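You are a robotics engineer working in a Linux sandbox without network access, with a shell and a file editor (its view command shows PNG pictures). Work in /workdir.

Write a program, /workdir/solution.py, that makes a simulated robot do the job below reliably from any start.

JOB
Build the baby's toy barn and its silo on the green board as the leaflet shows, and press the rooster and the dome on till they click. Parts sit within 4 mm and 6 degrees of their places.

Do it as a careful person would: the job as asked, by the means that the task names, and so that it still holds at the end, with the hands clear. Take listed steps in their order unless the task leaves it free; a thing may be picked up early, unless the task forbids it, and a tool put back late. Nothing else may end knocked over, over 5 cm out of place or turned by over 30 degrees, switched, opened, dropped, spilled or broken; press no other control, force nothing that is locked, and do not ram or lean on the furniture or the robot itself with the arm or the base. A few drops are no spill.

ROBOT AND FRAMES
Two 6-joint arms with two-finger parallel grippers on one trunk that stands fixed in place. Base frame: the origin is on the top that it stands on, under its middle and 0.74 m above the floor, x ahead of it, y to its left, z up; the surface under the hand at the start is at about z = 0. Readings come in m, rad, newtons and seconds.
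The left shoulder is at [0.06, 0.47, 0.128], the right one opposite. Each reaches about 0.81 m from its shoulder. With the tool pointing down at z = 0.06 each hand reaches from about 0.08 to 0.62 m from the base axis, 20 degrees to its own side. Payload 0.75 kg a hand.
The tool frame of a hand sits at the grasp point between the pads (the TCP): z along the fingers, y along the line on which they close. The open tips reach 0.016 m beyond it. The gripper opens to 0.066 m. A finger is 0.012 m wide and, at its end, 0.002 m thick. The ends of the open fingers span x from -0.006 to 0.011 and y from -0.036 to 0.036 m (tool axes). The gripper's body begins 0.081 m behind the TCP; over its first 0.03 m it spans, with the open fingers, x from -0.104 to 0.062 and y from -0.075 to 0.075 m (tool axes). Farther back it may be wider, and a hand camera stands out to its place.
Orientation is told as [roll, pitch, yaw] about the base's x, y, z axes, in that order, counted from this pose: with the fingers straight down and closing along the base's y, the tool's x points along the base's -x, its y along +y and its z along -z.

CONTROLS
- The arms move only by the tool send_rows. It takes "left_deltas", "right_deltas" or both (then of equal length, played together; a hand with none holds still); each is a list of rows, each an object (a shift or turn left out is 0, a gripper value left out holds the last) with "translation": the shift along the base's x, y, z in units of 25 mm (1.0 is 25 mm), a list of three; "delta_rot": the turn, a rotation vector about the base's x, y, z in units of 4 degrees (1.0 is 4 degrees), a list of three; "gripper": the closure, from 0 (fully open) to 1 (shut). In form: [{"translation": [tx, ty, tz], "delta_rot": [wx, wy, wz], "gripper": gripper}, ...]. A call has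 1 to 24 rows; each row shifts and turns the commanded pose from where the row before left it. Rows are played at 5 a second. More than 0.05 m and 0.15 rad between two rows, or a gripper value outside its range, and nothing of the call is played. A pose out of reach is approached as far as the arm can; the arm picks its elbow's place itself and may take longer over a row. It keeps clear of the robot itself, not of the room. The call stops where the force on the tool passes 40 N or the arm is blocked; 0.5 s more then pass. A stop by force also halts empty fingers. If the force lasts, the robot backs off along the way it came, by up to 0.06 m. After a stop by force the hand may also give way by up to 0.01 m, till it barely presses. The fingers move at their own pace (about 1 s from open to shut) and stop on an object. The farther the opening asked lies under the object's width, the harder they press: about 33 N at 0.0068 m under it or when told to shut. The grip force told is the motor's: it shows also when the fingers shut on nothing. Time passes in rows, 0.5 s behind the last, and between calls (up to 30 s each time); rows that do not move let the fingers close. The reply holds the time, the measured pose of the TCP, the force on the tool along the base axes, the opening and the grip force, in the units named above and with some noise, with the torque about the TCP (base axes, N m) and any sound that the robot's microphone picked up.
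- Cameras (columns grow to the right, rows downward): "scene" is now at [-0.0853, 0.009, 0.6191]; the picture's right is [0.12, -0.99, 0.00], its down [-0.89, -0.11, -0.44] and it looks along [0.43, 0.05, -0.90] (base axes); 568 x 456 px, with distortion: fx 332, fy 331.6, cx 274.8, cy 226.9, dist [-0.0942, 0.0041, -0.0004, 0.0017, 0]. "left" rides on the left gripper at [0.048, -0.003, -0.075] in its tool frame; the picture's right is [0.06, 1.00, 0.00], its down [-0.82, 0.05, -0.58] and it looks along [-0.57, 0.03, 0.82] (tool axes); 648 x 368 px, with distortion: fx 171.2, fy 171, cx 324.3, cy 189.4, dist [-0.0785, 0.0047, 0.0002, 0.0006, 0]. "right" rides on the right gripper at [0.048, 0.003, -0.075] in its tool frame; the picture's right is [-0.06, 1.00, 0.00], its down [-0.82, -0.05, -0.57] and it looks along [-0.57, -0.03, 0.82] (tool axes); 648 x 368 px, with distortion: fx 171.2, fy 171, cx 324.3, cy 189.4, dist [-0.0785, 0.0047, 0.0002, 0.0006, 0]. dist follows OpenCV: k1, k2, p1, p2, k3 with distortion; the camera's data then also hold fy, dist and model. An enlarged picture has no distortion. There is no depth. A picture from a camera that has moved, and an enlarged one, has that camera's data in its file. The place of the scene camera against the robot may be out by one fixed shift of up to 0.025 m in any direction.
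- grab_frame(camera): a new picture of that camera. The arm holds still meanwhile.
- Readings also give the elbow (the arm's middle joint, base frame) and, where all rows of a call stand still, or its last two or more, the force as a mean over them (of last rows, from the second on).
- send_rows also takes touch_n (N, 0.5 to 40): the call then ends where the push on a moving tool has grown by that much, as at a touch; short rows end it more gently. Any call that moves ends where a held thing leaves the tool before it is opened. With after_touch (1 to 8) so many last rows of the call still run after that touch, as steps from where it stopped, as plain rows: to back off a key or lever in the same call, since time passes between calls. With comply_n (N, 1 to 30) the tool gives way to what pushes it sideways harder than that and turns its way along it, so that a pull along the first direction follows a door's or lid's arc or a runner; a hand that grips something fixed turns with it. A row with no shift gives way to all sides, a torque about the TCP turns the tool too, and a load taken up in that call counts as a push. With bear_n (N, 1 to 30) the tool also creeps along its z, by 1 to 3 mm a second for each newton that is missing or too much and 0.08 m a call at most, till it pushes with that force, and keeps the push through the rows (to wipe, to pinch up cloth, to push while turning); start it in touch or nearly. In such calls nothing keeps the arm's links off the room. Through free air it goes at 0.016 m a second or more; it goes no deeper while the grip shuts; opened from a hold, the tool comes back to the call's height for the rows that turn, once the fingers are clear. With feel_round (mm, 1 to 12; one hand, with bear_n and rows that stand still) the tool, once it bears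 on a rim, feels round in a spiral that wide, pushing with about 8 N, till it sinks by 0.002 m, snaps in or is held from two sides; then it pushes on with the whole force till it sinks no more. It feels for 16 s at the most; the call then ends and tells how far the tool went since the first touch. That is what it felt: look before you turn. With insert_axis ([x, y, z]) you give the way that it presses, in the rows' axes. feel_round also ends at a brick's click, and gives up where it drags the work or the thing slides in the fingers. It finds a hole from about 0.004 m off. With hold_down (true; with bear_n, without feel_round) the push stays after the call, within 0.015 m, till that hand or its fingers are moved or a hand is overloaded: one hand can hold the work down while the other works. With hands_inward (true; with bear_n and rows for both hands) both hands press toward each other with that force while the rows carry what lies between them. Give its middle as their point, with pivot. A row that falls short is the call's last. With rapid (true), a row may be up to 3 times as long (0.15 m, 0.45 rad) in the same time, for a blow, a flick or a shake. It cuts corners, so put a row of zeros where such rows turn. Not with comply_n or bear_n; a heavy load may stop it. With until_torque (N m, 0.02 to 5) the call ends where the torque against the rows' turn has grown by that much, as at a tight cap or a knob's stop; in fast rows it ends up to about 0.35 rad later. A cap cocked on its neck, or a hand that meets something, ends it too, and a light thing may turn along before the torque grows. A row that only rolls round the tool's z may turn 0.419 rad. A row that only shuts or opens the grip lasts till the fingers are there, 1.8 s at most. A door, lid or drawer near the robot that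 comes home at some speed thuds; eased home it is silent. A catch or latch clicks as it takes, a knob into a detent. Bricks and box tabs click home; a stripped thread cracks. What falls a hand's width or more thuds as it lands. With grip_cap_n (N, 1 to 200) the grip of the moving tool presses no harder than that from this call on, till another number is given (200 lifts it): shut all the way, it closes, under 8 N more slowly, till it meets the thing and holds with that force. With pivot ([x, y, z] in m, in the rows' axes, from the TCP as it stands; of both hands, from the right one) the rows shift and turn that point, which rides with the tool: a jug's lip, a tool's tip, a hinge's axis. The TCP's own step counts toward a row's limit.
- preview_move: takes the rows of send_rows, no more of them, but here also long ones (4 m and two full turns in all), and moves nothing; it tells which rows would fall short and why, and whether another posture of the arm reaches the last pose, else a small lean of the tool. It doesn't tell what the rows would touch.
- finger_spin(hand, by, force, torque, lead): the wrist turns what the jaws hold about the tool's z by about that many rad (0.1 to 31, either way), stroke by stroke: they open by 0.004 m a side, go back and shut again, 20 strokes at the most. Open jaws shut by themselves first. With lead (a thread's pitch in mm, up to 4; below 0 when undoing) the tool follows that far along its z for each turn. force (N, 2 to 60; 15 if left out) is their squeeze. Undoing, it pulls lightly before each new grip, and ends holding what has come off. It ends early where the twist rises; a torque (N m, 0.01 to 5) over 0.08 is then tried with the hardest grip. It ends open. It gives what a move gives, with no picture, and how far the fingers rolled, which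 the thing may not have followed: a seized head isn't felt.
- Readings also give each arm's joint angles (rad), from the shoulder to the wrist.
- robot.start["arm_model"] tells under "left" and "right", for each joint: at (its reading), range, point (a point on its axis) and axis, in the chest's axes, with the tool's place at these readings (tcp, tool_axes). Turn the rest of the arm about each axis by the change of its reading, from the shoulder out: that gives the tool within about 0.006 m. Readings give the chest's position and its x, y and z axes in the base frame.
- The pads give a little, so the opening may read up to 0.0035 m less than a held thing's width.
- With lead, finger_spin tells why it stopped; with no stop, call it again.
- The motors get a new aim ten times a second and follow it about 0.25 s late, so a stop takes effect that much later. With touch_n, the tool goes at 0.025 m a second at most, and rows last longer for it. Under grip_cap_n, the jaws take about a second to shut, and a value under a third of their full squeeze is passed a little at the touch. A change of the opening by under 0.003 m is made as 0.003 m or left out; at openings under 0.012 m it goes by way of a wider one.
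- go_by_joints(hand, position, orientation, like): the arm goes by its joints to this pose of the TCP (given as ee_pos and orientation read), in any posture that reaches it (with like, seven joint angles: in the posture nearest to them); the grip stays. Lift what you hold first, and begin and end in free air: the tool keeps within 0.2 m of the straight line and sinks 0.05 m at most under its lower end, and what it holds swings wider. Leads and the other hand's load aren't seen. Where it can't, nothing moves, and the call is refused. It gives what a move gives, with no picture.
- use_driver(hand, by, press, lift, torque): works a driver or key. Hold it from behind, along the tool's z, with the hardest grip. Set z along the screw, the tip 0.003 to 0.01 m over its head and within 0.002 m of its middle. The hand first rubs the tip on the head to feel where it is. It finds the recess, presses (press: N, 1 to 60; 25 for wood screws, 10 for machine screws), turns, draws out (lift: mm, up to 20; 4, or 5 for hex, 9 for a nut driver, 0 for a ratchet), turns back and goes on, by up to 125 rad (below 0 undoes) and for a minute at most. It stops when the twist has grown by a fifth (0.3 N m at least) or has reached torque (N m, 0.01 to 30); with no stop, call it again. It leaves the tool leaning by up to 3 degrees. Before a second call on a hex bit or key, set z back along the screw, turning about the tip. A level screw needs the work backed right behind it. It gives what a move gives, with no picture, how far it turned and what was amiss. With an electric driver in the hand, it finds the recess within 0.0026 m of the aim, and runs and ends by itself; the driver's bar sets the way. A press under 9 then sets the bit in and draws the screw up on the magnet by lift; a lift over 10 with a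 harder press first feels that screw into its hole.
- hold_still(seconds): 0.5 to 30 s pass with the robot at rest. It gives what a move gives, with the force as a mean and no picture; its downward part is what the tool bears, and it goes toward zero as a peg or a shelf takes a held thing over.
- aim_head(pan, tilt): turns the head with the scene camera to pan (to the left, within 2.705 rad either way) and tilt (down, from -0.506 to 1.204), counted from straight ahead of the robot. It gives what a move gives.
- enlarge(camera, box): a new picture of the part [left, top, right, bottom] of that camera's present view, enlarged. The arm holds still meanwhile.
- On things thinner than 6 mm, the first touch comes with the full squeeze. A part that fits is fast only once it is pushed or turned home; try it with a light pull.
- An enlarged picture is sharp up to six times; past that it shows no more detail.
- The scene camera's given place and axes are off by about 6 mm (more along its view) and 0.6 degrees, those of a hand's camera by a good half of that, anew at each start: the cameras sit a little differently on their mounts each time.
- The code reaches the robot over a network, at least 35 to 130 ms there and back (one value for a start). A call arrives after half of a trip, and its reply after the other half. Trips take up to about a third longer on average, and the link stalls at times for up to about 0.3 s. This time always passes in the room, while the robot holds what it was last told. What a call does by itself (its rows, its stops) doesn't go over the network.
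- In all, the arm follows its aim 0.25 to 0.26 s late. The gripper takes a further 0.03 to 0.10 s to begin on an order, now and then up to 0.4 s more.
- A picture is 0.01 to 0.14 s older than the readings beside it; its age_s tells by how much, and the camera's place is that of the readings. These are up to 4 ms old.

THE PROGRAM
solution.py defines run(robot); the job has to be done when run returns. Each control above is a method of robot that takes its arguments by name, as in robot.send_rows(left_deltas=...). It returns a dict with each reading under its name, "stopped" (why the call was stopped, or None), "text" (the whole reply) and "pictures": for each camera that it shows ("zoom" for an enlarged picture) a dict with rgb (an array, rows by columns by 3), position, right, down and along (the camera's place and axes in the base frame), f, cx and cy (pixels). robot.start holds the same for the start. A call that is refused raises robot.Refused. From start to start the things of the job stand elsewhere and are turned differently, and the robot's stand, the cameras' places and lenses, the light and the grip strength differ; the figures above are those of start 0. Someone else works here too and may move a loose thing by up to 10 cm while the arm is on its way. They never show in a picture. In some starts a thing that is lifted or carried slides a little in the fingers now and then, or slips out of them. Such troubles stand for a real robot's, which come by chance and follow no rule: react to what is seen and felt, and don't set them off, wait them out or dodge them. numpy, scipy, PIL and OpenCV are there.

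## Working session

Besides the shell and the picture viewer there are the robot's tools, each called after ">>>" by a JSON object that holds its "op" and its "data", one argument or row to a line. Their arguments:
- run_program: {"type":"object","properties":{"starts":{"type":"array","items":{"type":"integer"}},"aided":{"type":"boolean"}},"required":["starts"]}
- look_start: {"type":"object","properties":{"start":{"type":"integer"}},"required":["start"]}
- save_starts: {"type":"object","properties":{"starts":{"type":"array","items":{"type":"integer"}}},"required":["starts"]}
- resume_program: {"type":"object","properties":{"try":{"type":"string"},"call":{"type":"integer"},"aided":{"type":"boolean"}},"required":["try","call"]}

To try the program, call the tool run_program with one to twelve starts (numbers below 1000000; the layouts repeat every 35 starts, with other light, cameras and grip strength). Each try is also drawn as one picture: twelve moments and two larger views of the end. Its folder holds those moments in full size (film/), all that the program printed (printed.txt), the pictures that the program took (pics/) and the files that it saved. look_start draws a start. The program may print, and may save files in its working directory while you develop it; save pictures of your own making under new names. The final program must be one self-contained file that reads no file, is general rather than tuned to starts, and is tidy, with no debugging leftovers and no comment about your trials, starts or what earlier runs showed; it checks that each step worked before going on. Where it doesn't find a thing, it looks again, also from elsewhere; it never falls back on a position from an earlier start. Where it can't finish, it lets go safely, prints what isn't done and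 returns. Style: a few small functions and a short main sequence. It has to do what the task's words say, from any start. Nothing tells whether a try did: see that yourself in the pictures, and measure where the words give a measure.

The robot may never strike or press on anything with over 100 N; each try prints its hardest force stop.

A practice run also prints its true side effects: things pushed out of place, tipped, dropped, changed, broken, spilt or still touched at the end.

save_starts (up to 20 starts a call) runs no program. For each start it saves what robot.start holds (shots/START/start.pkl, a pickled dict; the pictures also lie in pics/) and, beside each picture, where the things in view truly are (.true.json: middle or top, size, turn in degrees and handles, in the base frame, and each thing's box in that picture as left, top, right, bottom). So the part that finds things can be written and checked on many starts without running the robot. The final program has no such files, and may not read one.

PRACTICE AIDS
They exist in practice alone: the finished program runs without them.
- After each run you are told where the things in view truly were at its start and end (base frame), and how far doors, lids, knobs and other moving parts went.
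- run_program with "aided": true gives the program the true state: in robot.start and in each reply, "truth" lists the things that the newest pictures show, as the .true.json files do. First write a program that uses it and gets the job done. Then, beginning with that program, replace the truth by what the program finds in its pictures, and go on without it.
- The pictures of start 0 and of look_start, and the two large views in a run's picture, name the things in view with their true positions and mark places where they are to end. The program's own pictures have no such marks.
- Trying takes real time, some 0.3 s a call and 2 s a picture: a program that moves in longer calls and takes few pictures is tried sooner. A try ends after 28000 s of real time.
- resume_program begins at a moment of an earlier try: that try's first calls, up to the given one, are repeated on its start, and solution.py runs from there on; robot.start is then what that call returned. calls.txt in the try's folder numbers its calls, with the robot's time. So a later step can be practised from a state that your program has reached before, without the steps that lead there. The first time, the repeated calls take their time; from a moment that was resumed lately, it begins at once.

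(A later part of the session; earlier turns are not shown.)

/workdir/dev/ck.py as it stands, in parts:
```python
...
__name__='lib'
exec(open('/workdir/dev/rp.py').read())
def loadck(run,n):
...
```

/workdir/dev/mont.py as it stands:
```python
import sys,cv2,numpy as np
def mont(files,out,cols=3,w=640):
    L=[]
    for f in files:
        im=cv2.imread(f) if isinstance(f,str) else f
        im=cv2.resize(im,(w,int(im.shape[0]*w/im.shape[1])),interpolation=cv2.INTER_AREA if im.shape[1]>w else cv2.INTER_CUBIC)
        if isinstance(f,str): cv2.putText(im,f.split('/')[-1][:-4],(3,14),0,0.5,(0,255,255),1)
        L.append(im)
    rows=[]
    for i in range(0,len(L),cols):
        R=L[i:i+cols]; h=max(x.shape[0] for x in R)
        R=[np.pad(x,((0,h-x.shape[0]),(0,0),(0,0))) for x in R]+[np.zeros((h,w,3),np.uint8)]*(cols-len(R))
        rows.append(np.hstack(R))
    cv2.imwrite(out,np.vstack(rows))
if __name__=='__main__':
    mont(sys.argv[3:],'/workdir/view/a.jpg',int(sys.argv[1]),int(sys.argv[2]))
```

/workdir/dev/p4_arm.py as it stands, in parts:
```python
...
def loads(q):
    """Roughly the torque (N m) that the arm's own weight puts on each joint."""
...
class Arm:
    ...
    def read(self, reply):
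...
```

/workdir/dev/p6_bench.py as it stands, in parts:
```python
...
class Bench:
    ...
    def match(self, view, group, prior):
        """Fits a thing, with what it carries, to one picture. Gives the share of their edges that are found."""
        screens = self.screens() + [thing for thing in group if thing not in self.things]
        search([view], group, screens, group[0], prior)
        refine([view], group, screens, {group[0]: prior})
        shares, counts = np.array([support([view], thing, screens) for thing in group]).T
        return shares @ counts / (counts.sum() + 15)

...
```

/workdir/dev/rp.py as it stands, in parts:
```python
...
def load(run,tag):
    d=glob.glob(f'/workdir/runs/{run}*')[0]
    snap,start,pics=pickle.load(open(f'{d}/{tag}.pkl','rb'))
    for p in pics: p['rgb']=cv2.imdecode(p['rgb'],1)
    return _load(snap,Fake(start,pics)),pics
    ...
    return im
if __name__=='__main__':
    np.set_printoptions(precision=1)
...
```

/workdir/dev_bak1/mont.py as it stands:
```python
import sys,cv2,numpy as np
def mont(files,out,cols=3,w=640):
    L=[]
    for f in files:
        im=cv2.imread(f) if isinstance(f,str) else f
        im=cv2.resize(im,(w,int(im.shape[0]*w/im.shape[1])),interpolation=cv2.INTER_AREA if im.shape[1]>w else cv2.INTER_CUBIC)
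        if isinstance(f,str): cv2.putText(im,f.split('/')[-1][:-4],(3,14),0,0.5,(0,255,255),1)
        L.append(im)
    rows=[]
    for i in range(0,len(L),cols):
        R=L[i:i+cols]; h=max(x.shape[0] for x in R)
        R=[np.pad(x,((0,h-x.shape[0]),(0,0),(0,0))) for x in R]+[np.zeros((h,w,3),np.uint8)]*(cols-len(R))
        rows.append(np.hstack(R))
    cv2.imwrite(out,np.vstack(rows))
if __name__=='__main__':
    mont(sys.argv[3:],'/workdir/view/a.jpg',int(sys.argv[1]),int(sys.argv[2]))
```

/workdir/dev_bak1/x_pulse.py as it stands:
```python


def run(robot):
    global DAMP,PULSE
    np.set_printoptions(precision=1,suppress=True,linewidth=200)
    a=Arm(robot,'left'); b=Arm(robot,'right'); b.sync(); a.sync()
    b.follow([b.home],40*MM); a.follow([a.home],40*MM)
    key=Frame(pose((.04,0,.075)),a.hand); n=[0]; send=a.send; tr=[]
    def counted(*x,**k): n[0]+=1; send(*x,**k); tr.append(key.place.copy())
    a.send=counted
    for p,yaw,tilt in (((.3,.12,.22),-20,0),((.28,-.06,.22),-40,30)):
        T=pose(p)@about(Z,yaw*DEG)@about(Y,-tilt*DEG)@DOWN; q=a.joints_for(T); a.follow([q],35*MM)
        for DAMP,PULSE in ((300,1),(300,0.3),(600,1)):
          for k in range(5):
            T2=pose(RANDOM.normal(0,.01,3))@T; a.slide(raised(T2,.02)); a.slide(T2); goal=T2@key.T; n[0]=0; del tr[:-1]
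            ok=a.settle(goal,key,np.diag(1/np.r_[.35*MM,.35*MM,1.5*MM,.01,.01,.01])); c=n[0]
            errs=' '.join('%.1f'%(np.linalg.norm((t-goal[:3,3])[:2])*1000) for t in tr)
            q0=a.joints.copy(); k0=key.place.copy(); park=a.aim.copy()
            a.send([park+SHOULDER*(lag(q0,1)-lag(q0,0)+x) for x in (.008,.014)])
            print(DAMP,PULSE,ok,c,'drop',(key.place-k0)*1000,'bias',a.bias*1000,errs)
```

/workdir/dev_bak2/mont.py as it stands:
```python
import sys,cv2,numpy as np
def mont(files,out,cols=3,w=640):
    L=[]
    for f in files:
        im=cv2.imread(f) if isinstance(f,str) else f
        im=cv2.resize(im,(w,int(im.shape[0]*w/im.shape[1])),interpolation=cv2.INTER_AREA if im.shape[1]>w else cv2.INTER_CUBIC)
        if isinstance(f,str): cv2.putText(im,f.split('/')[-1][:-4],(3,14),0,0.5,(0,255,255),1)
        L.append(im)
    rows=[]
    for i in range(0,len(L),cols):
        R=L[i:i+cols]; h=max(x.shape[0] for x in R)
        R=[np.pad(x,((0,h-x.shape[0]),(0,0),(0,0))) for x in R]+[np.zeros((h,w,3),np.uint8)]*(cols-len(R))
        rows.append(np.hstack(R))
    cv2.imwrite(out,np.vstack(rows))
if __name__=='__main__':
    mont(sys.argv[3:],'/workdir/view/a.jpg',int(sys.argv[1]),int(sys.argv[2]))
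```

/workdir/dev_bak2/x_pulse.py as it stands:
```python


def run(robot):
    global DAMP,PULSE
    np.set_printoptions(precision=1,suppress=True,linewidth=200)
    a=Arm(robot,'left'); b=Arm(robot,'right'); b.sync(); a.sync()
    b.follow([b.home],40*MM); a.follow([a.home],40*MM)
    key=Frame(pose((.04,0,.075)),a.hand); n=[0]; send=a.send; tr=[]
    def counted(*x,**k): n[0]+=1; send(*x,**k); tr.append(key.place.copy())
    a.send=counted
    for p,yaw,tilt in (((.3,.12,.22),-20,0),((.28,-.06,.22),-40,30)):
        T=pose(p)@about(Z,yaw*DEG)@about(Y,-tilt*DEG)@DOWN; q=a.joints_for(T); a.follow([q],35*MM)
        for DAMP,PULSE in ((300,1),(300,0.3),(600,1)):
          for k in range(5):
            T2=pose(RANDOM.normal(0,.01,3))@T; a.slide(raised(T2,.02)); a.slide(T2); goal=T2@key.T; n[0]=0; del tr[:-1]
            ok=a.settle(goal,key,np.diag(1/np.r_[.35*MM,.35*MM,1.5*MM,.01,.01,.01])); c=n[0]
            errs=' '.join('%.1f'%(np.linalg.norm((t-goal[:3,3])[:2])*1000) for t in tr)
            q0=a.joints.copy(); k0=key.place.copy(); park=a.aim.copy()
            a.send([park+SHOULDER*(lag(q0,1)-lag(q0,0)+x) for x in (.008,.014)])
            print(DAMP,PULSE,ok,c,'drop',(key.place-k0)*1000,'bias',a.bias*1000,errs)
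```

```bash
cd /workdir; cat > /tmp/b.py <<'E'
import re,glob,numpy as np
np.set_printoptions(precision=1,suppress=True,linewidth=200)
for f in sorted(glob.glob('/workdir/runs/023*/log.txt')+glob.glob('/workdir/runs/020*/log.txt')):
    step=None; out=[]
    for l in open(f):
        if l.startswith('==== '):
            if out and 'wall' in step: print(f.split('/')[-2][4:],step[10:17],' | '.join(out))
            step=l; out=[]
        m=re.match(r'\s+(lower|sunk) \[(.*?)\] F \[(.*?)\]',l)
        if m:
            v=np.array(m[2].split(),float); F=np.array(m[3].split(),float)
            out.append(('S' if m[1]=='sunk' else '')+'%.1f %.1f %.0f b%.0f'%(v[0],v[1],v[2],v[4]))
E
python3 /tmp/b.py | cut -c1-200
```

```text
start1 5 windo S0.8 0.3 -3 b0 | S0.4 0.7 -5 b-0 | 0.7 0.1 69 b0 | -0.1 -0.3 40 b0 | -0.0 1.1 10 b0 | 0.3 0.3 0 b-0
start1 6 end w S1.1 0.1 -4 b-0 | S1.3 -0.4 -7 b-1 | -0.4 -0.4 67 b0 | 0.2 0.1 38 b0 | 1.0 0.8 9 b-0 | 0.6 0.1 1 b0
start1 7 end w S1.1 0.3 -4 b0 | S1.7 0.1 -6 b-2 | -1.0 -0.4 68 b0 | 0.2 -0.2 39 b0 | -0.7 -0.2 10 b0 | -0.6 -0.5 -0 b-0
start1 8 door  S0.5 0.2 -4 b-0 | S0.3 0.0 -8 b-1 | 0.2 -1.1 64 b0 | 0.1 -0.1 36 b-0 | 0.1 1.3 -1 b-0
start2 5 windo S-0.7 -0.2 -8 b1 | S-0.8 0.7 -11 b1 | 1.6 -1.7 68 b-0 | -0.1 0.5 35 b0 | 1.0 1.8 0 b-0
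start2 6 end w S-0.9 0.4 -8 b0 | S0.1 0.7 -10 b1 | 0.5 1.7 65 b-0 | 0.1 1.9 39 b-0 | -0.4 0.5 4 b-0 | -0.0 1.2 -1 b0
start2 7 end w S2.1 0.8 -8 b2 | S-0.7 -0.1 -6 b2 | 0.3 0.4 67 b-0 | -0.1 1.2 39 b0 | 0.1 0.5 8 b-0 | 1.0 0.9 -0 b-0
start2 8 door  S-0.7 -0.0 -5 b1 | S-0.3 0.9 -6 b1 | 0.1 0.4 66 b-0 | 0.5 0.4 38 b0 | 0.0 1.2 6 b0 | 0.2 0.1 -1 b-0
start4 5 windo S2.0 1.1 -9 b2 | S-0.9 0.3 -9 b-1 | 0.3 1.0 65 b-0 | -0.7 0.9 37 b0 | -0.6 0.6 7 b0 | -0.3 0.6 -0 b0
start4 6 end w S-0.3 -0.1 -9 b2 | S-0.5 0.0 -8 b3 | 1.3 0.3 68 b-0 | 1.3 0.7 39 b-0 | 1.2 0.7 10 b-0 | 1.7 0.7 -0 b-0
start4 7 end w S-0.7 0.6 -9 b2 | S-0.4 -0.2 -7 b2 | 0.3 -0.9 66 b0 | 1.0 0.8 36 b-0 | 1.0 0.2 -0 b-0
start4 8 door  S0.5 0.2 -6 b-1 | S0.8 1.5 -8 b-1 | -1.0 0.3 64 b0 | 0.0 0.4 36 b-0 | -0.1 0.4 -1 b-0
start9 5 windo S2.1 0.5 -5 b2 | S-0.1 0.1 -8 b2 | 0.2 -0.4 66 b-0 | 1.3 -0.4 38 b-0 | 0.0 -0.4 10 b-0 | 0.5 0.1 -0 b0
start9 6 end w S1.3 0.5 -5 b-1 | S1.4 0.7 -8 b-2 | 1.4 1.9 65 b-0 | -1.2 0.3 36 b0 | -0.6 0.7 7 b0 | -1.2 -0.1 -1 b-0
start9 7 end w S-0.7 0.5 -8 b0 | S0.1 0.1 -7 b1 | 1.5 0.5 62 b-0 | -0.0 0.5 35 b-0 | 0.3 0.4 -0 b-0
start9 8 door  S-1.1 0.0 -6 b1 | S-0.1 0.1 -8 b2 | -0.3 0.5 66 b-0 | 0.4 0.1 37 b-0 | 0.4 0.6 6 b-0 | -0.0 0.3 0 b0
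start1 5 windo S-0.1 0.3 -4 b-0 | S0.2 0.3 -4 b-1 | 0.6 1.0 64 b-0 | -0.4 -0.9 36 b0 | -1.1 -0.7 0 b0
start1 6 end w S0.6 -0.2 -3 b-1 | S1.4 -0.1 -6 b-0 | -0.3 -0.1 68 b0 | 1.4 1.5 38 b-0 | -1.0 -0.2 9 b0 | 0.7 0.6 0 b0
start1 7 end w S1.2 0.4 -5 b-1 | S0.7 -0.2 -5 b-2 | -0.6 -0.7 68 b1 | -1.5 0.4 40 b0 | -0.9 0.7 11 b0 | -1.2 0.5 -0 b-0
start1 8 door  S0.5 -0.2 -4 b-0 | S0.8 0.3 -8 b-1 | 0.9 -1.1 63 b-0 | -0.1 -0.3 35 b0 | -0.1 0.7 -2 b-1
start42 5 windo S-0.5 -0.0 -5 b-0 | S-3.0 0.3 -6 b-3 | -0.3 1.4 66 b-0 | 0.1 -0.1 37 b0 | 0.5 -0.2 9 b0 | 0.8 0.1 -0 b-0
start42 6 end w S-1.3 0.2 -3 b0 | S-0.4 0.1 -5 b-1 | 0.0 0.2 66 b-0 | 0.0 0.0 39 b0 | 0.9 -0.2 9 b-0 | 1.4 -0.9 0 b0
start42 7 end w S0.6 0.3 -8 b0 | S0.9 -0.2 -8 b1 | 0.4 -0.3 64 b-0 | -0.1 -1.5 34 b-0 | -1.8 0.0 0 b0
start42 8 door  S-0.3 -0.2 -3 b0 | S-1.2 -0.1 -9 b2 | -1.1 0.5 67 b-0 | 0.9 0.3 37 b-0 | 0.3 -0.3 8 b-0 | -0.4 -0.4 -0 b-0
start48 5 windo S-0.4 0.4 -6 b-0 | S-0.1 0.3 -5 b-0 | 0.0 0.4 67 b-0 | 0.1 0.0 38 b-0 | -0.2 -0.4 8 b-0 | 0.1 -0.0 -0 b0
start48 6 end w S-1.5 0.6 -5 b1 | S-0.6 0.4 -8 b2 | -0.6 1.0 66 b0 | -0.9 0.8 38 b0 | -0.4 -0.0 8 b0 | 1.2 0.5 0 b-0
start48 7 end w S-1.0 0.4 -5 b1 | S-1.7 0.8 -8 b3 | -0.1 0.5 67 b-0 | -0.4 0.1 38 b0 | 0.6 0.6 8 b-0 | 1.9 0.6 -0 b-1
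start48 8 door  S-1.1 -0.2 -8 b-0 | S-1.0 -0.5 -8 b0 | 0.1 -0.5 65 b-0 | -0.0 0.2 35 b-0 | -0.9 0.5 -0 b0
start49 5 windo S2.2 0.6 -8 b2 | S-1.5 -0.0 -8 b1 | -0.0 0.1 69 b-0 | -0.2 1.1 41 b-0 | 0.4 0.2 11 b-0 | -0.2 0.8 0 b-0
start49 6 end w S1.1 -0.2 -6 b0 | S0.9 -0.0 -8 b-0 | -1.4 -0.4 64 b0 | -0.3 -0.5 34 b0 | -0.5 -0.2 0 b-0
start49 7 end w S1.0 0.4 -5 b0 | S1.0 0.3 -6 b0 | -0.7 1.2 66 b-0 | 0.1 -0.4 37 b-0 | 1.1 -0.0 7 b-0 | 0.9 -0.7 1 b-0
start49 8 door  S-0.4 -0.0 -3 b-0 | S0.9 0.3 -8 b-2 | 0.2 -0.0 68 b0 | -0.8 0.5 37 b0 | -0.7 0.5 7 b0 | -0.5 0.2 -0 b0
start51 5 windo S-1.0 -0.3 -5 b-0 | S-1.1 -0.0 -10 b0 | 0.4 0.4 67 b0 | -0.3 -0.4 34 b0 | -0.5 1.0 -0 b-0
start51 6 end w S-1.1 0.4 -7 b1 | S-3.5 -0.4 -6 b0 | -0.3 0.0 68 b-0 | -0.2 -0.1 38 b0 | 0.1 1.1 8 b-0 | 0.4 0.3 0 b0
start51 7 end w S-1.8 -0.2 -6 b1 | S0.5 -0.1 -8 b2 | 0.9 -1.2 66 b0 | -0.1 -0.3 38 b-0 | 0.6 1.1 6 b0 | 0.6 0.9 0 b-0
start51 8 door  S0.1 0.0 -4 b-0 | S4.3 -0.1 -7 b-1 | 0.2 1.2 66 b0 | -0.2 -0.0 37 b0 | -0.7 -0.3 8 b-0 | -0.4 -0.4 -0 b0
start56 5 windo S-2.2 0.8 -6 b-3 | S1.2 0.2 -8 b-3 | 0.7 0.4 66 b0 | -0.8 1.0 37 b0 | 0.4 -0.3 7 b0 | 0.2 -0.3 -0 b-0
start56 6 end w S1.4 0.4 -7 b1 | S1.3 0.7 -7 b1 | -0.7 1.1 65 b0 | 0.9 1.5 35 b0 | 0.1 0.9 0 b0
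start56 7 end w S0.9 0.5 -7 b-0 | S1.5 0.4 -7 b-0 | -0.4 0.8 68 b0 | 0.8 1.0 37 b0 | 1.7 1.1 7 b-0 | 0.9 1.0 -0 b-0
start56 8 door  S-1.0 -0.2 -5 b1 | S-1.2 -0.2 -10 b3 | -0.1 -0.1 67 b-0 | -0.1 0.1 37 b0 | -1.2 0.3 7 b-0 | -0.8 0.3 -0 b-0
start59 5 windo S0.6 -0.4 -6 b0 | S1.0 0.1 -11 b-2 | -0.8 -0.2 66 b0 | -0.8 -0.3 35 b0 | -0.7 -1.1 -0 b0
start59 6 end w S-1.0 -0.6 -8 b-2 | S0.3 -0.4 -6 b-3 | -0.0 -1.1 65 b-0 | -0.8 -0.8 35 b-0 | -0.3 0.8 -0 b0
start59 7 end w S-1.4 0.2 -7 b-0 | S-1.3 1.0 -8 b1 | 0.0 0.7 67 b0 | 1.0 -0.3 39 b-0 | 1.0 0.5 9 b-0 | 0.5 0.5 -0 b0
start59 8 door  S-1.1 -0.0 -4 b0 | S-1.0 -0.2 -7 b2 | -1.2 0.6 67 b-0 | -0.3 0.1 36 b-0 | -0.2 -0.1 7 b0 | -0.3 0.2 0 b-0
start60 5 windo S-0.0 -0.0 -6 b0 | S0.6 0.3 -8 b-0 | -0.4 -1.4 66 b0 | 0.4 0.6 37 b-0 | 0.0 0.3 7 b0 | -0.2 -0.4 -0 b0
start60 6 end w S-0.8 -0.5 -7 b-0 | S1.2 0.5 -6 b-2 | 0.9 0.1 69 b0 | -0.9 0.1 40 b1 | 0.3 0.3 9 b0 | -1.5 0.8 -0 b0
start60 7 end w S-1.2 0.5 -6 b-0 | S-0.4 0.1 -6 b-2 | -0.2 0.9 64 b-0 | -1.1 0.4 36 b0 | -1.2 0.3 -0 b0
start60 8 door  S1.2 -0.2 -8 b0 | S0.4 -0.5 -6 b2 | 0.7 1.1 64 b0 | -0.7 0.2 36 b0 | -0.7 -0.3 6 b1 | 1.1 1.0 -2 b-1
start61 5 windo S0.1 -0.1 -6 b-1 | S0.7 0.0 -10 b-2 | 1.0 0.5 66 b-0 | -0.8 0.3 36 b0 | -0.3 1.0 6 b0 | -0.4 0.9 -0 b0
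start61 6 end w S-1.5 -0.5 -5 b1 | S-0.6 0.2 -8 b2 | -0.9 1.4 65 b0 | 0.4 0.1 36 b0 | -0.1 -0.4 0 b0
start61 7 end w S0.3 0.5 -6 b0 | S4.1 0.8 -7 b2 | 0.8 -0.9 67 b0 | 1.5 -0.3 38 b-0 | 3.2 -0.2 11 b-1 | 3.7 -0.6 6 b-5 | 4.4 -0.0 5 b-6 | 3.9 0.5 4 b-6 | 4.3 -0.9 8 b-5 | 3.6 -3.9 13 b-3
start65 5 windo S0.7 -0.5 -12 b2 | S0.0 -0.1 -9 b2 | -1.4 0.4 68 b-0 | -0.3 0.5 37 b0 | -0.1 -0.4 7 b-0 | -0.2 0.7 0 b0
start65 6 end w S-0.9 0.4 -4 b-0 | S-1.1 0.0 -6 b0 | -0.3 -0.1 67 b-0 | 0.0 0.5 38 b-0 | 1.3 0.4 8 b-0 | 0.3 0.3 0 b0
start65 7 end w S1.2 -0.3 -9 b-1 | S0.3 -0.6 -8 b-1 | -0.4 -0.1 65 b-0 | 0.2 -0.1 36 b0 | -0.4 0.8 -0 b-0
start65 8 door  S0.3 -0.8 -10 b-2 | S1.1 -0.8 -15 b-1 | 0.7 0.2 62 b-0 | 0.0 -2.0 28 b-0 | -0.0 -1.0 -0 b0
start66 5 windo S-2.1 1.2 -7 b-2 | S0.7 0.1 -7 b-1 | -0.3 -0.9 68 b-0 | 0.2 -0.1 37 b0 | 0.3 -0.2 7 b-0 | 0.3 -1.0 0 b-0
start66 6 end w S2.3 -0.3 -8 b-2 | S0.1 0.5 0 b7 | S3.8 -0.6 -11 b-1 | 0.7 -0.3 63 b-0 | -0.1 1.1 32 b-0 | -0.9 -0.5 -0 b0
start66 7 end w S2.5 0.1 -8 b-1 | S0.7 -0.6 -8 b-2 | -0.0 0.1 64 b-0 | -0.7 0.4 35 b0 | -1.8 -0.6 -0 b-0
start66 8 door  S0.5 -0.2 -6 b0 | S1.4 -0.4 -7 b-1 | 1.7 0.5 67 b0 | 0.4 -0.1 37 b0 | -0.9 -0.1 7 b1 | -0.3 -0.0 -0 b0
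start69 5 windo S-0.7 0.1 -5 b0 | S-1.2 0.2 -10 b2 | -0.8 0.0 65 b0 | 0.3 -0.6 37 b-0 | -0.8 0.0 6 b0 | -0.2 0.9 -0 b0
start69 6 end w S-1.0 0.1 -7 b-1 | S-1.2 0.5 -7 b-1 | 0.3 1.1 63 b-0 | -0.7 0.1 34 b0 | 1.2 -0.5 -0 b-1
start69 7 end w S0.1 -0.3 -4 b-0 | S1.7 -0.5 -9 b-1 | -0.8 -0.4 65 b0 | 0.5 0.4 35 b-0 | -1.2 -0.4 -0 b-0
start69 8 door  S-0.1 0.3 -9 b-0 | S-0.5 -0.5 -0 b0
```

```bash
cd /workdir; cat dev/x_pulse.py; cat > /tmp/a.py <<'E'
exec(open('/workdir/dev/lib.py').read())
np.set_printoptions(precision=1,suppress=True,linewidth=220,sign=' ',floatmode='fixed')
D=pickle.load(open('/workdir/runs/024_start69/pulse.pkl','rb'))
n=0
for p,var,log in D:
    if not log: continue
    if max(abs(l[5][2]) for l in log)>6 and n<3 and var==sorted(set(d[1] for d in D))[0]:
        n+=1; print(p,var,'q',np.round(log[0][0],2).tolist(),'loads',loads(log[0][0]))
        for q0,step,pulse,bias,mv,err in log:
            print('  step',step[[1,2,4]]*1000,'pulse',pulse[[1,2,4]]*1000,'bias',bias[[1,2,4]]*1000,'moved',mv[[1,2,4]]*1000,'err',err[:3])
E
python3 /tmp/a.py
```

```text
def settle2(self, goal, frame, shift, angle, tries, V):
    weights = np.linalg.inv(np.sqrt(spread(shift, angle))) @ block_diag(goal[:3, :3].T, goal[:3, :3].T)
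    zeal=np.ones(6)*V.get('z0',1); log=[]
    for n in range(tries):
        miss = weights @ gap(goal, frame.world)
        ride = inverse(self.hand.T) @ frame.world
        slopes = weights @ np.array([gap(self.pose_at(self.joints + 1e-4 * e) @ ride, frame.world) for e in np.eye(6)]).T * 1e4
        step = np.linalg.solve(slopes.T @ slopes + np.diag([9, 9, 9, 4, 4, 2]) * 1e4, slopes.T @ miss)
        if abs(slopes @ step).max() < 1: break
        q0=self.joints; q = q0 + step
        rest=lag(q,0)
        pulse = zeal*(lag(q, np.tanh(step / V.get('soft',0.0008)))-rest + np.clip(0.7 * step, -0.006, 0.006))
        self.send(q + self.bias + rest + [pulse, 0*pulse])
        log.append((q0,step,pulse,self.bias.copy(),self.joints-q0,gap(inverse(goal)@frame.world,np.eye(4))))
        over=(self.joints-q)*np.sign(step)
        if V.get('adapt'): zeal=np.clip(zeal*np.where(over>0.0008+0.5*abs(step),0.65,np.where((over<-0.7*abs(step))&(abs(step)>0.0006),1.2,1)),0.2,1.6)
        self.bias += V.get('k',0.3) * np.clip(q - self.joints, -0.01, 0.01)
    return log

def run(robot):
    import pickle
    b=Bench(robot); a,o=b.arms
    for x in b.arms: x.sync(); x.follow([x.arc(x.joints,0.1),x.home],PACE,20*MM)
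    key=Frame(pose((.06,0,.08)),a.hand); out=[]
    VS=[{},dict(adapt=1),dict(adapt=1,k=0.15),dict(adapt=1,z0=0.7,k=0.3),dict(adapt=1,z0=0.7,k=0.15,soft=0.0004)]
    for p,yaw,tilt in (((.2,-.07,.25),-90,12),((.3,-.05,.25),-40,30),((.3,.12,.25),-20,0),((.25,-.1,.25),-70,36)):
        T=pose(p)@about(Z,yaw*DEG)@about(Y,-tilt*DEG)@DOWN; a.follow([a.joints_for(T)],PACE)
        for k in range(6):
          for i,V in enumerate(VS):
            T2=pose(RANDOM.normal(0,.008,3))@T; a.slide(raised(T2,.025)); a.slide(T2,6*MM); goal=T2@key.T
            for again in range(2):
                out.append((p,i,settle2(a,goal,key,(0.8,0.22,1.5),(1.5,1.5,.6),16,V)))
                goal=goal@pose(RANDOM.normal(0,.0006,3))
    pickle.dump(out,open('pulse.pkl','wb'))
```

```bash
cd /workdir; cat > /tmp/a.py <<'E'
exec(open('/workdir/dev/lib.py').read())
np.set_printoptions(precision=1,suppress=True,linewidth=220,sign=' ',floatmode='fixed')
for run in ('024_start69','024_start4'):
  D=pickle.load(open(f'/workdir/runs/{run}/pulse.pkl','rb'))
  n=0
  for p,var,log in D:
    if not log: continue
    if max(abs(l[5][2]) for l in log)>.006 and n<3 and var==0:
        n+=1; print(p,var,'q',np.round(log[0][0],2).tolist(),'loads',loads(log[0][0]))
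        for q0,step,pulse,bias,mv,err in log[:12]:
            print('  step',step[[1,2,4]]*1000,'pulse',pulse[[1,2,4]]*1000,'bias',bias[[1,2,4]]*1000,'moved',mv[[1,2,4]]*1000,'err',err[:3]*1000)
E
python3 /tmp/a.py
```

```text
(0.2, -0.07, 0.25) 0 q [-1.3, 0.77, 0.3, -0.06, 1.86, 0.25] loads [ 0.0  8.5  3.5  0.0  0.2  0.0]
  step [-4.1 -4.1 -8.1] pulse [-26.7  -9.0 -10.3] bias [ 5.9 -5.1  4.9] moved [-10.3  35.6 -29.3] err [ 2.3  0.0  8.5]
  step [-8.3 -4.6 -1.0] pulse [-29.6  -9.4  -4.6] bias [ 7.7 -8.1  7.9] moved [-17.1  -7.0   1.2] err [-0.3 -0.6 -2.0]
  step [ 2.1  0.9 -0.5] pulse [24.9  5.6 -3.0] bias [10.4 -7.4  7.3] moved [34.0 -7.6  5.7] err [ 2.5 -0.4 13.4]
  step [-13.1  -6.6   0.5] pulse [-29.9 -10.8   3.1] bias [ 7.4 -4.9  5.4] moved [-12.2 -35.3  17.3] err [-0.5 -0.4 -2.0]
  step [ 2.1  1.1  0.1] pulse [ 25.1   6.1   0.7] bias [ 7.1 -1.9  2.4] moved [  3.5 -13.9   9.8] err [ 0.1  0.3 -4.0]
  step [ 3.9  1.6 -1.6] pulse [26.6  6.9 -5.6] bias [ 6.7  1.1 -0.5] moved [-1.4 10.2 -5.4] err [ 0.4  0.2 -2.0]
  step [ 2.0  0.6 -1.5] pulse [24.9  4.5 -5.4] bias [ 8.3 -1.4  0.6] moved [  9.2 -18.1   8.9] err [ 0.1  0.1 -1.9]
(0.2, -0.07, 0.25) 0 q [-1.3, 0.75, 0.32, -0.06, 1.88, 0.25] loads [ 0.0  8.5  3.5  0.0  0.2  0.0]
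  step [-12.4  -4.8   6.3] pulse [-29.5  -9.4   9.0] bias [  6.3 -10.6   9.6] moved [-14.2   8.6  -0.8] err [ 0.2 -0.0  7.7]
  step [-7.5 -3.2  2.8] pulse [-28.7  -8.2   6.6] bias [  6.8 -13.6  11.7] moved [  1.6 -58.6  36.0] err [-0.4 -0.1 -6.9]
  step [ 6.7  3.0 -1.6] pulse [28.1  8.0 -5.6] bias [  4.1 -10.6   8.7] moved [ 18.9 -23.5  14.0] err [ 0.2 -0.6 -3.4]
  step [ 3.3  1.1 -2.3] pulse [25.8  6.0 -6.1] bias [ 1.1 -7.6  5.7] moved [  6.3 -23.6   7.3] err [-1.2  0.7 -6.0]
  step [ 5.9  3.2  1.0] pulse [ 27.7   8.1   4.7] bias [ 0.2 -4.6  2.8] moved [-27.6  61.3 -28.5] err [ 0.1  0.5 -4.5]
  step [ 4.4  1.8 -1.7] pulse [26.5  7.1 -5.6] bias [ 3.2 -7.6  5.8] moved [  8.8 -13.3   4.4] err [-0.6  0.5 -3.4]
  step [ 3.3  1.8  0.4] pulse [ 25.8   7.0   2.2] bias [ 1.9 -4.6  4.0] moved [-3.1 12.9 -5.1] err [ 0.1  0.1 -1.7]
(0.2, -0.07, 0.25) 0 q [-1.29, 0.65, 0.54, -0.06, 1.76, 0.26] loads [ 0.0  8.3  3.7  0.0  0.2  0.0]
  step [-1.2 -1.3 -2.1] pulse [-21.9  -6.8  -6.0] bias [-11.4  21.1 -10.0] moved [-2.9 -3.1 -3.4] err [-0.6  0.4 -0.9]
  step [ 0.8  0.8  1.2] pulse [ 18.8   5.6   5.0] bias [-10.9  21.6  -9.6] moved [ 0.2 -3.7  4.5] err [-0.2  0.5 -2.0]
  step [ 1.8  0.9 -0.3] pulse [23.9  5.9 -2.0] bias [-10.7  23.0 -10.6] moved [ 1.2 -0.7  3.8] err [ 0.7 -0.3 -1.7]
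  step [ 1.5  0.1 -2.5] pulse [23.2  1.0 -6.4] bias [-10.5  23.4 -11.8] moved [ 0.3 -7.0  1.4] err [-0.4  0.1 -3.3]
  step [ 3.1  1.6 -0.6] pulse [25.3  7.2 -3.5] bias [-10.2  25.6 -13.0] moved [ 0.1 -7.9  1.1] err [-2.0 -0.0 -5.1]
  step [ 5.0  3.3  1.8] pulse [ 26.7   8.7   5.8] bias [ -9.3  28.4 -13.5] moved [ 4.1 12.4 -4.2] err [-0.1 -0.3  0.1]
  step [-0.1 -0.1 -0.0] pulse [-3.9 -0.5 -0.2] bias [ -9.0  25.7 -11.7] moved [ 1.6  5.8 -3.0] err [ 0.5 -0.4  2.5]
  step [-2.5 -1.4 -0.2] pulse [-24.8  -6.9  -1.1] bias [ -9.5  23.9 -10.8] moved [  1.9  14.4 -11.6] err [ 0.9  0.1  7.5]
  step [-7.3 -3.4  2.0] pulse [-28.3  -8.8   5.9] bias [-10.8  20.9  -7.8] moved [-3.7  1.3 -1.6] err [ 0.4  0.2  6.0]
  step [-5.9 -2.5  2.2] pulse [-27.3  -8.2   6.1] bias [-11.9  19.5  -6.7] moved [-7.5 13.1 -7.7] err [ 0.7 -0.0  5.8]
  step [-5.7 -2.7  1.4] pulse [-27.1  -8.3   5.4] bias [-11.4  16.5  -3.8] moved [-8.1 -0.4  1.9] err [ 0.5  0.1  1.5]
(0.2, -0.07, 0.25) 0 q [-1.3, 0.78, 0.28, -0.06, 1.88, 0.25] loads [ 0.0  8.5  3.5  0.0  0.2  0.0]
  step [-4.4 -4.2 -8.1] pulse [-27.0  -9.0 -10.3] bias [ 2.9 -5.4  5.8] moved [  5.1 -39.2  12.7] err [ 1.0  0.5 -2.9]
  step [ 2.8  0.7 -3.0] pulse [25.8  4.7 -6.7] bias [ 0.1 -2.4  2.8] moved [  5.8 -24.3  12.7] err [ 0.3 -0.7 -6.1]
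  step [ 6.0  2.2 -3.4] pulse [28.1  7.4 -7.0] bias [-0.8  0.6 -0.2] moved [ -6.2  65.5 -36.4] err [ 2.1  0.7  7.7]
  step [-7.6 -4.0 -0.6] pulse [-29.3  -8.9  -3.3] bias [ 2.2 -2.4  2.8] moved [-18.3  60.0 -31.8] err [ 3.2 -0.7 14.0]
  step [-13.8  -7.4  -0.9] pulse [-29.8 -11.3  -4.2] bias [ 5.2 -5.4  5.8] moved [-17.9   2.5  -4.3] err [ 1.0 -0.9  5.7]
  step [-5.4 -2.9 -0.2] pulse [-27.5  -8.2  -1.2] bias [ 6.4 -8.4  6.8] moved [-7.6 -7.0  2.8] err [ 0.0 -0.3 -0.1]
  step [ 0.2  0.1 -0.1] pulse [ 7.0  0.5 -0.4] bias [ 7.1 -7.1  5.9] moved [  1.5 -25.6  16.4] err [-0.2 -0.2 -6.2]
  step [ 6.2  2.6 -2.0] pulse [28.0  7.9 -6.0] bias [ 6.7 -4.1  2.9] moved [11.1 -5.3  4.0] err [ 0.6 -0.3 -1.9]
  step [ 2.0  0.4 -2.2] pulse [24.8  3.2 -6.1] bias [ 5.2 -1.7  1.1] moved [  8.2 -30.9  15.4] err [-0.3 -0.3 -5.7]
  step [ 5.7  2.5 -1.6] pulse [27.8  7.8 -5.6] bias [ 3.4  1.3 -1.9] moved [ 2.3 -6.9  0.8] err [-1.3 -0.4 -6.2]
  step [ 6.3  3.2  0.4] pulse [ 28.2   8.3   2.4] bias [ 4.4  4.1 -2.6] moved [ 2.7 -9.7  5.6] err [-1.3 -0.1 -7.4]
  step [ 7.4  3.7  0.1] pulse [ 29.0   8.6   0.5] bias [ 5.5  7.1 -4.1] moved [ 11.0  60.0 -31.1] err [ 2.3 -0.3 13.9]
(0.2, -0.07, 0.25) 0 q [-1.3, 0.76, 0.29, -0.06, 1.9, 0.25] loads [ 0.0  8.4  3.4  0.0  0.2  0.0]
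  step [-7.2 -2.8  3.6] pulse [-28.6  -7.9   7.1] bias [ 5.2 -6.2  7.9] moved [-4.4 -8.3  9.2] err [ 0.6 -0.1  2.8]
  step [-2.8 -1.5 -0.3] pulse [-25.4  -6.7  -1.9] bias [ 4.4 -4.5  6.2] moved [-12.2 -17.8  10.5] err [-0.4 -0.2 -8.0]
  step [ 7.8  3.4 -2.3] pulse [28.9  8.3 -6.2] bias [ 7.2 -1.5  3.2] moved [ 18.6 -13.6   7.8] err [ 0.4 -0.4 -2.1]
  step [ 2.0  0.5 -2.0] pulse [24.6  3.8 -5.9] bias [ 4.2  1.5  0.2] moved [  4.8 -29.1  13.2] err [-0.7 -0.1 -6.9]
  step [ 6.8  3.2 -1.1] pulse [28.3  8.0 -4.9] bias [ 3.4  4.5 -2.8] moved [ 14.9 -25.0  11.9] err [-0.7  0.1 -5.6]
  step [ 5.6  2.7 -0.4] pulse [27.5  7.6 -2.5] bias [ 0.9  7.5 -5.8] moved [ -9.8  90.2 -47.7] err [  1.5   0.2  12.3]
  step [-12.1  -5.6   2.3] pulse [-29.6  -9.9   6.2] bias [ 3.9  4.5 -2.8] moved [ -9.1  37.1 -20.4] err [  2.3   0.4  17.2]
  step [-17.1  -8.0   3.1] pulse [-29.6 -11.6   6.7] bias [ 3.0  1.5  0.2] moved [-16.6  17.5 -10.6] err [  1.6   0.6  13.5]
  step [-13.3  -6.2   2.9] pulse [-29.5 -10.4   6.6] bias [ 2.9 -1.5  3.2] moved [-5.3 10.9 -7.1] err [  1.3   0.1  13.8]
  step [-13.5  -6.1   3.5] pulse [-29.4 -10.4   7.0] bias [ 0.5 -4.5  6.2] moved [  7.1 -43.1  25.0] err [ 0.2 -0.7  6.1]
  step [-5.9 -2.6  1.7] pulse [-27.6  -7.8   5.7] bias [-2.5 -1.5  3.2] moved [  2.0 -31.8  19.3] err [ 0.0 -0.0 -1.2]
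(0.2, -0.07, 0.25) 0 q [-1.3, 0.75, 0.28, -0.06, 1.91, 0.25] loads [ 0.0  8.4  3.4  0.0  0.2  0.0]
  step [ 1.6  1.1  1.3] pulse [ 23.6   6.0   5.1] bias [-4.9  1.5  0.2] moved [ -4.0 -27.6  17.2] err [ -1.1  -0.4 -10.7]
  step [10.6  5.0 -1.5] pulse [29.4  9.4 -5.4] bias [-3.2  4.5 -2.8] moved [-11.1  38.2 -18.3] err [-0.1 -0.7 -6.7]
  step [ 6.5  2.7 -2.6] pulse [28.0  7.8 -6.4] bias [-0.2  1.5  0.2] moved [ 5.0  3.6 -2.1] err [ 0.1 -0.9 -3.2]
  step [ 3.1  1.1 -2.2] pulse [25.6  5.9 -6.1] bias [ 0.3  1.2 -0.0] moved [16.1  5.4 -5.1] err [ 0.8 -0.4  6.4]
  step [-6.3 -3.1  0.7] pulse [-27.9  -8.1   3.7] bias [-2.7 -0.1  0.9] moved [-8.8 -3.0  0.3] err [-0.2 -0.1  1.3]
```

```bash
cd /workdir; cat > /tmp/a.py <<'E'
exec(open('/workdir/dev/rp.py').read().replace("__name__=='__main__'","0"))
np.set_printoptions(precision=2,suppress=True,linewidth=220,sign=' ',floatmode='fixed')
for run in ('024_start69','024_start4'):
  D=pickle.load(open(f'/workdir/runs/{run}/pulse.pkl','rb'))
  for P in sorted(set(d[0] for d in D)):
    L=[log for p,var,log in D if p==P and log]
    print(P,'elbow %.2f'%np.mean([l[0][0][2] for l in L]),'pulses %.1f'%np.mean([len(l) for l in L]),'exc>5: %.2f'%np.mean([max(abs(x[5][2]) for x in l)>.005 for l in L]))
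import re
rows=[]
for d in sorted(glob.glob('/workdir/runs/023*')):
    lines=open(d+'/log.txt').read().split('\n'); step=''
    for i,l in enumerate(lines):
        if l.startswith('===='): step=l
        if l.startswith('     settle') and 'wall' in step and lines[i-1].startswith('   miss') and lines[i+1][0]=='L':
            b,_=load(d.split('/')[-1],lines[i+1][:4]); a=b.args[0]
            toks=l.split()[2:]; z=[abs(float(t[1:]))*1.5 for t in toks[1:] if t[0]=='z']
            rows.append((a.joints[2],len(toks)-1,max(z+[0]),d[-2:]))
R=np.array([r[:3] for r in rows])
for lo,hi in ((0,.6),(.6,.75),(.75,.9),(.9,1.1),(1.1,1.4),(1.4,3)):
    m=(R[:,0]>=lo)&(R[:,0]<hi); print(lo,hi,m.sum(),'pulses %.1f'%R[m,1].mean(),'exc>4 %.2f'%(R[m,2]>4).mean(),'exc>6 %.2f'%(R[m,2]>6).mean())
print([(round(r[0],2),r[1],round(r[2],1),r[3]) for r in rows if r[2]>5.5])
E
python3 /tmp/a.py
```

```text
(0.2, -0.07, 0.25) elbow 0.36 pulses 9.0 exc>5: 0.78
(0.25, -0.1, 0.25) elbow 0.95 pulses 5.1 exc>5: 0.00
(0.3, -0.05, 0.25) elbow 0.89 pulses 4.7 exc>5: 0.02
(0.3, 0.12, 0.25) elbow 1.18 pulses 3.6 exc>5: 0.00
(0.2, -0.07, 0.25) elbow 0.35 pulses 8.7 exc>5: 0.83
(0.25, -0.1, 0.25) elbow 0.94 pulses 4.5 exc>5: 0.00
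(0.3, -0.05, 0.25) elbow 0.91 pulses 3.7 exc>5: 0.00
(0.3, 0.12, 0.25) elbow 1.19 pulses 2.3 exc>5: 0.00
0 0.6 8 pulses 7.1 exc>4 0.75 exc>6 0.50
0.6 0.75 3 pulses 7.7 exc>4 0.33 exc>6 0.33
0.75 0.9 2 pulses 2.5 exc>4 0.00 exc>6 0.00
0.9 1.1 20 pulses 5.2 exc>4 0.10 exc>6 0.05
1.1 1.4 34 pulses 3.0 exc>4 0.00 exc>6 0.00
1.4 3 75 pulses 3.3 exc>4 0.00 exc>6 0.00
[(np.float64(0.9), 5, 6.3, '56'), (np.float64(0.61), 16, 10.4, '65'), (np.float64(0.44), 14, 13.6, '69'), (np.float64(0.49), 16, 6.8, '69'), (np.float64(0.45), 3, 8.2, '69'), (np.float64(0.48), 7, 7.6, '69')]
```

```bash
cd /workdir; grep -n '^S' runs/023_start69/log.txt | tail -14 | cut -c1-140; python3 dev/rp.py 023_start69 $(grep '^S.*True' runs/023_start69/log.txt | tail -3 | cut -c1-4)
```

```text
11:S011 c45 holder True [341.5 358.5  -1.5] yaw 78.4 up 1.00 pics 1 None
12:S012 c46 roof True [ 366.7 -475.6    2.2] yaw 1.3 up 1.00 pics 1 None
13:S013 c47 drum True [ 200.  -411.7    0.2] yaw 1.4 up 1.00 pics 1 None
14:S014 c48 drum True [ 346.  -168.8   -0.6] yaw 3.0 up 1.00 pics 1 None
15:S015 c49 dome True [ 525.  -454.7    1.6] yaw -0.3 up 1.00 pics 1 None
16:S016 c50 rooster True [ 308.3 -355.2    8.3] yaw -139.0 up -0.17 pics 1 None
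252:S115 c615 post False [ 4.8 46.4  1.4] yaw 115.8 up 1.00 pics 4 None
253:S116 c620 post True [229.8 -50.4   6.1] yaw 82.6 up 1.00 pics 3 None
344:S150 c936 door wall False [ 772.1 -532.     3. ] yaw -90.0 up 0.00 pics 4 None
345:S151 c937 end wall True [386.9  16.3   1.6] yaw 73.7 up 1.00 pics 1 None
346:S152 c943 door wall False [ 772.1 -558.8    8.1] yaw -98.8 up -0.01 pics 4 None
347:S153 c949 door wall False [319.5  40.4   1.6] yaw -72.2 up 1.00 pics 4 None
348:S154 c955 door wall True [ 673.8 -595.8    5.5] yaw 81.3 up 0.00 pics 4 right
463:Stopped: too many mishaps
S116 post True [229.8 -50.4   6.5]
S151 end wall True [388.3  16.3   0.3]
S154 door wall True [ 675.2 -596.1    5.2]
```

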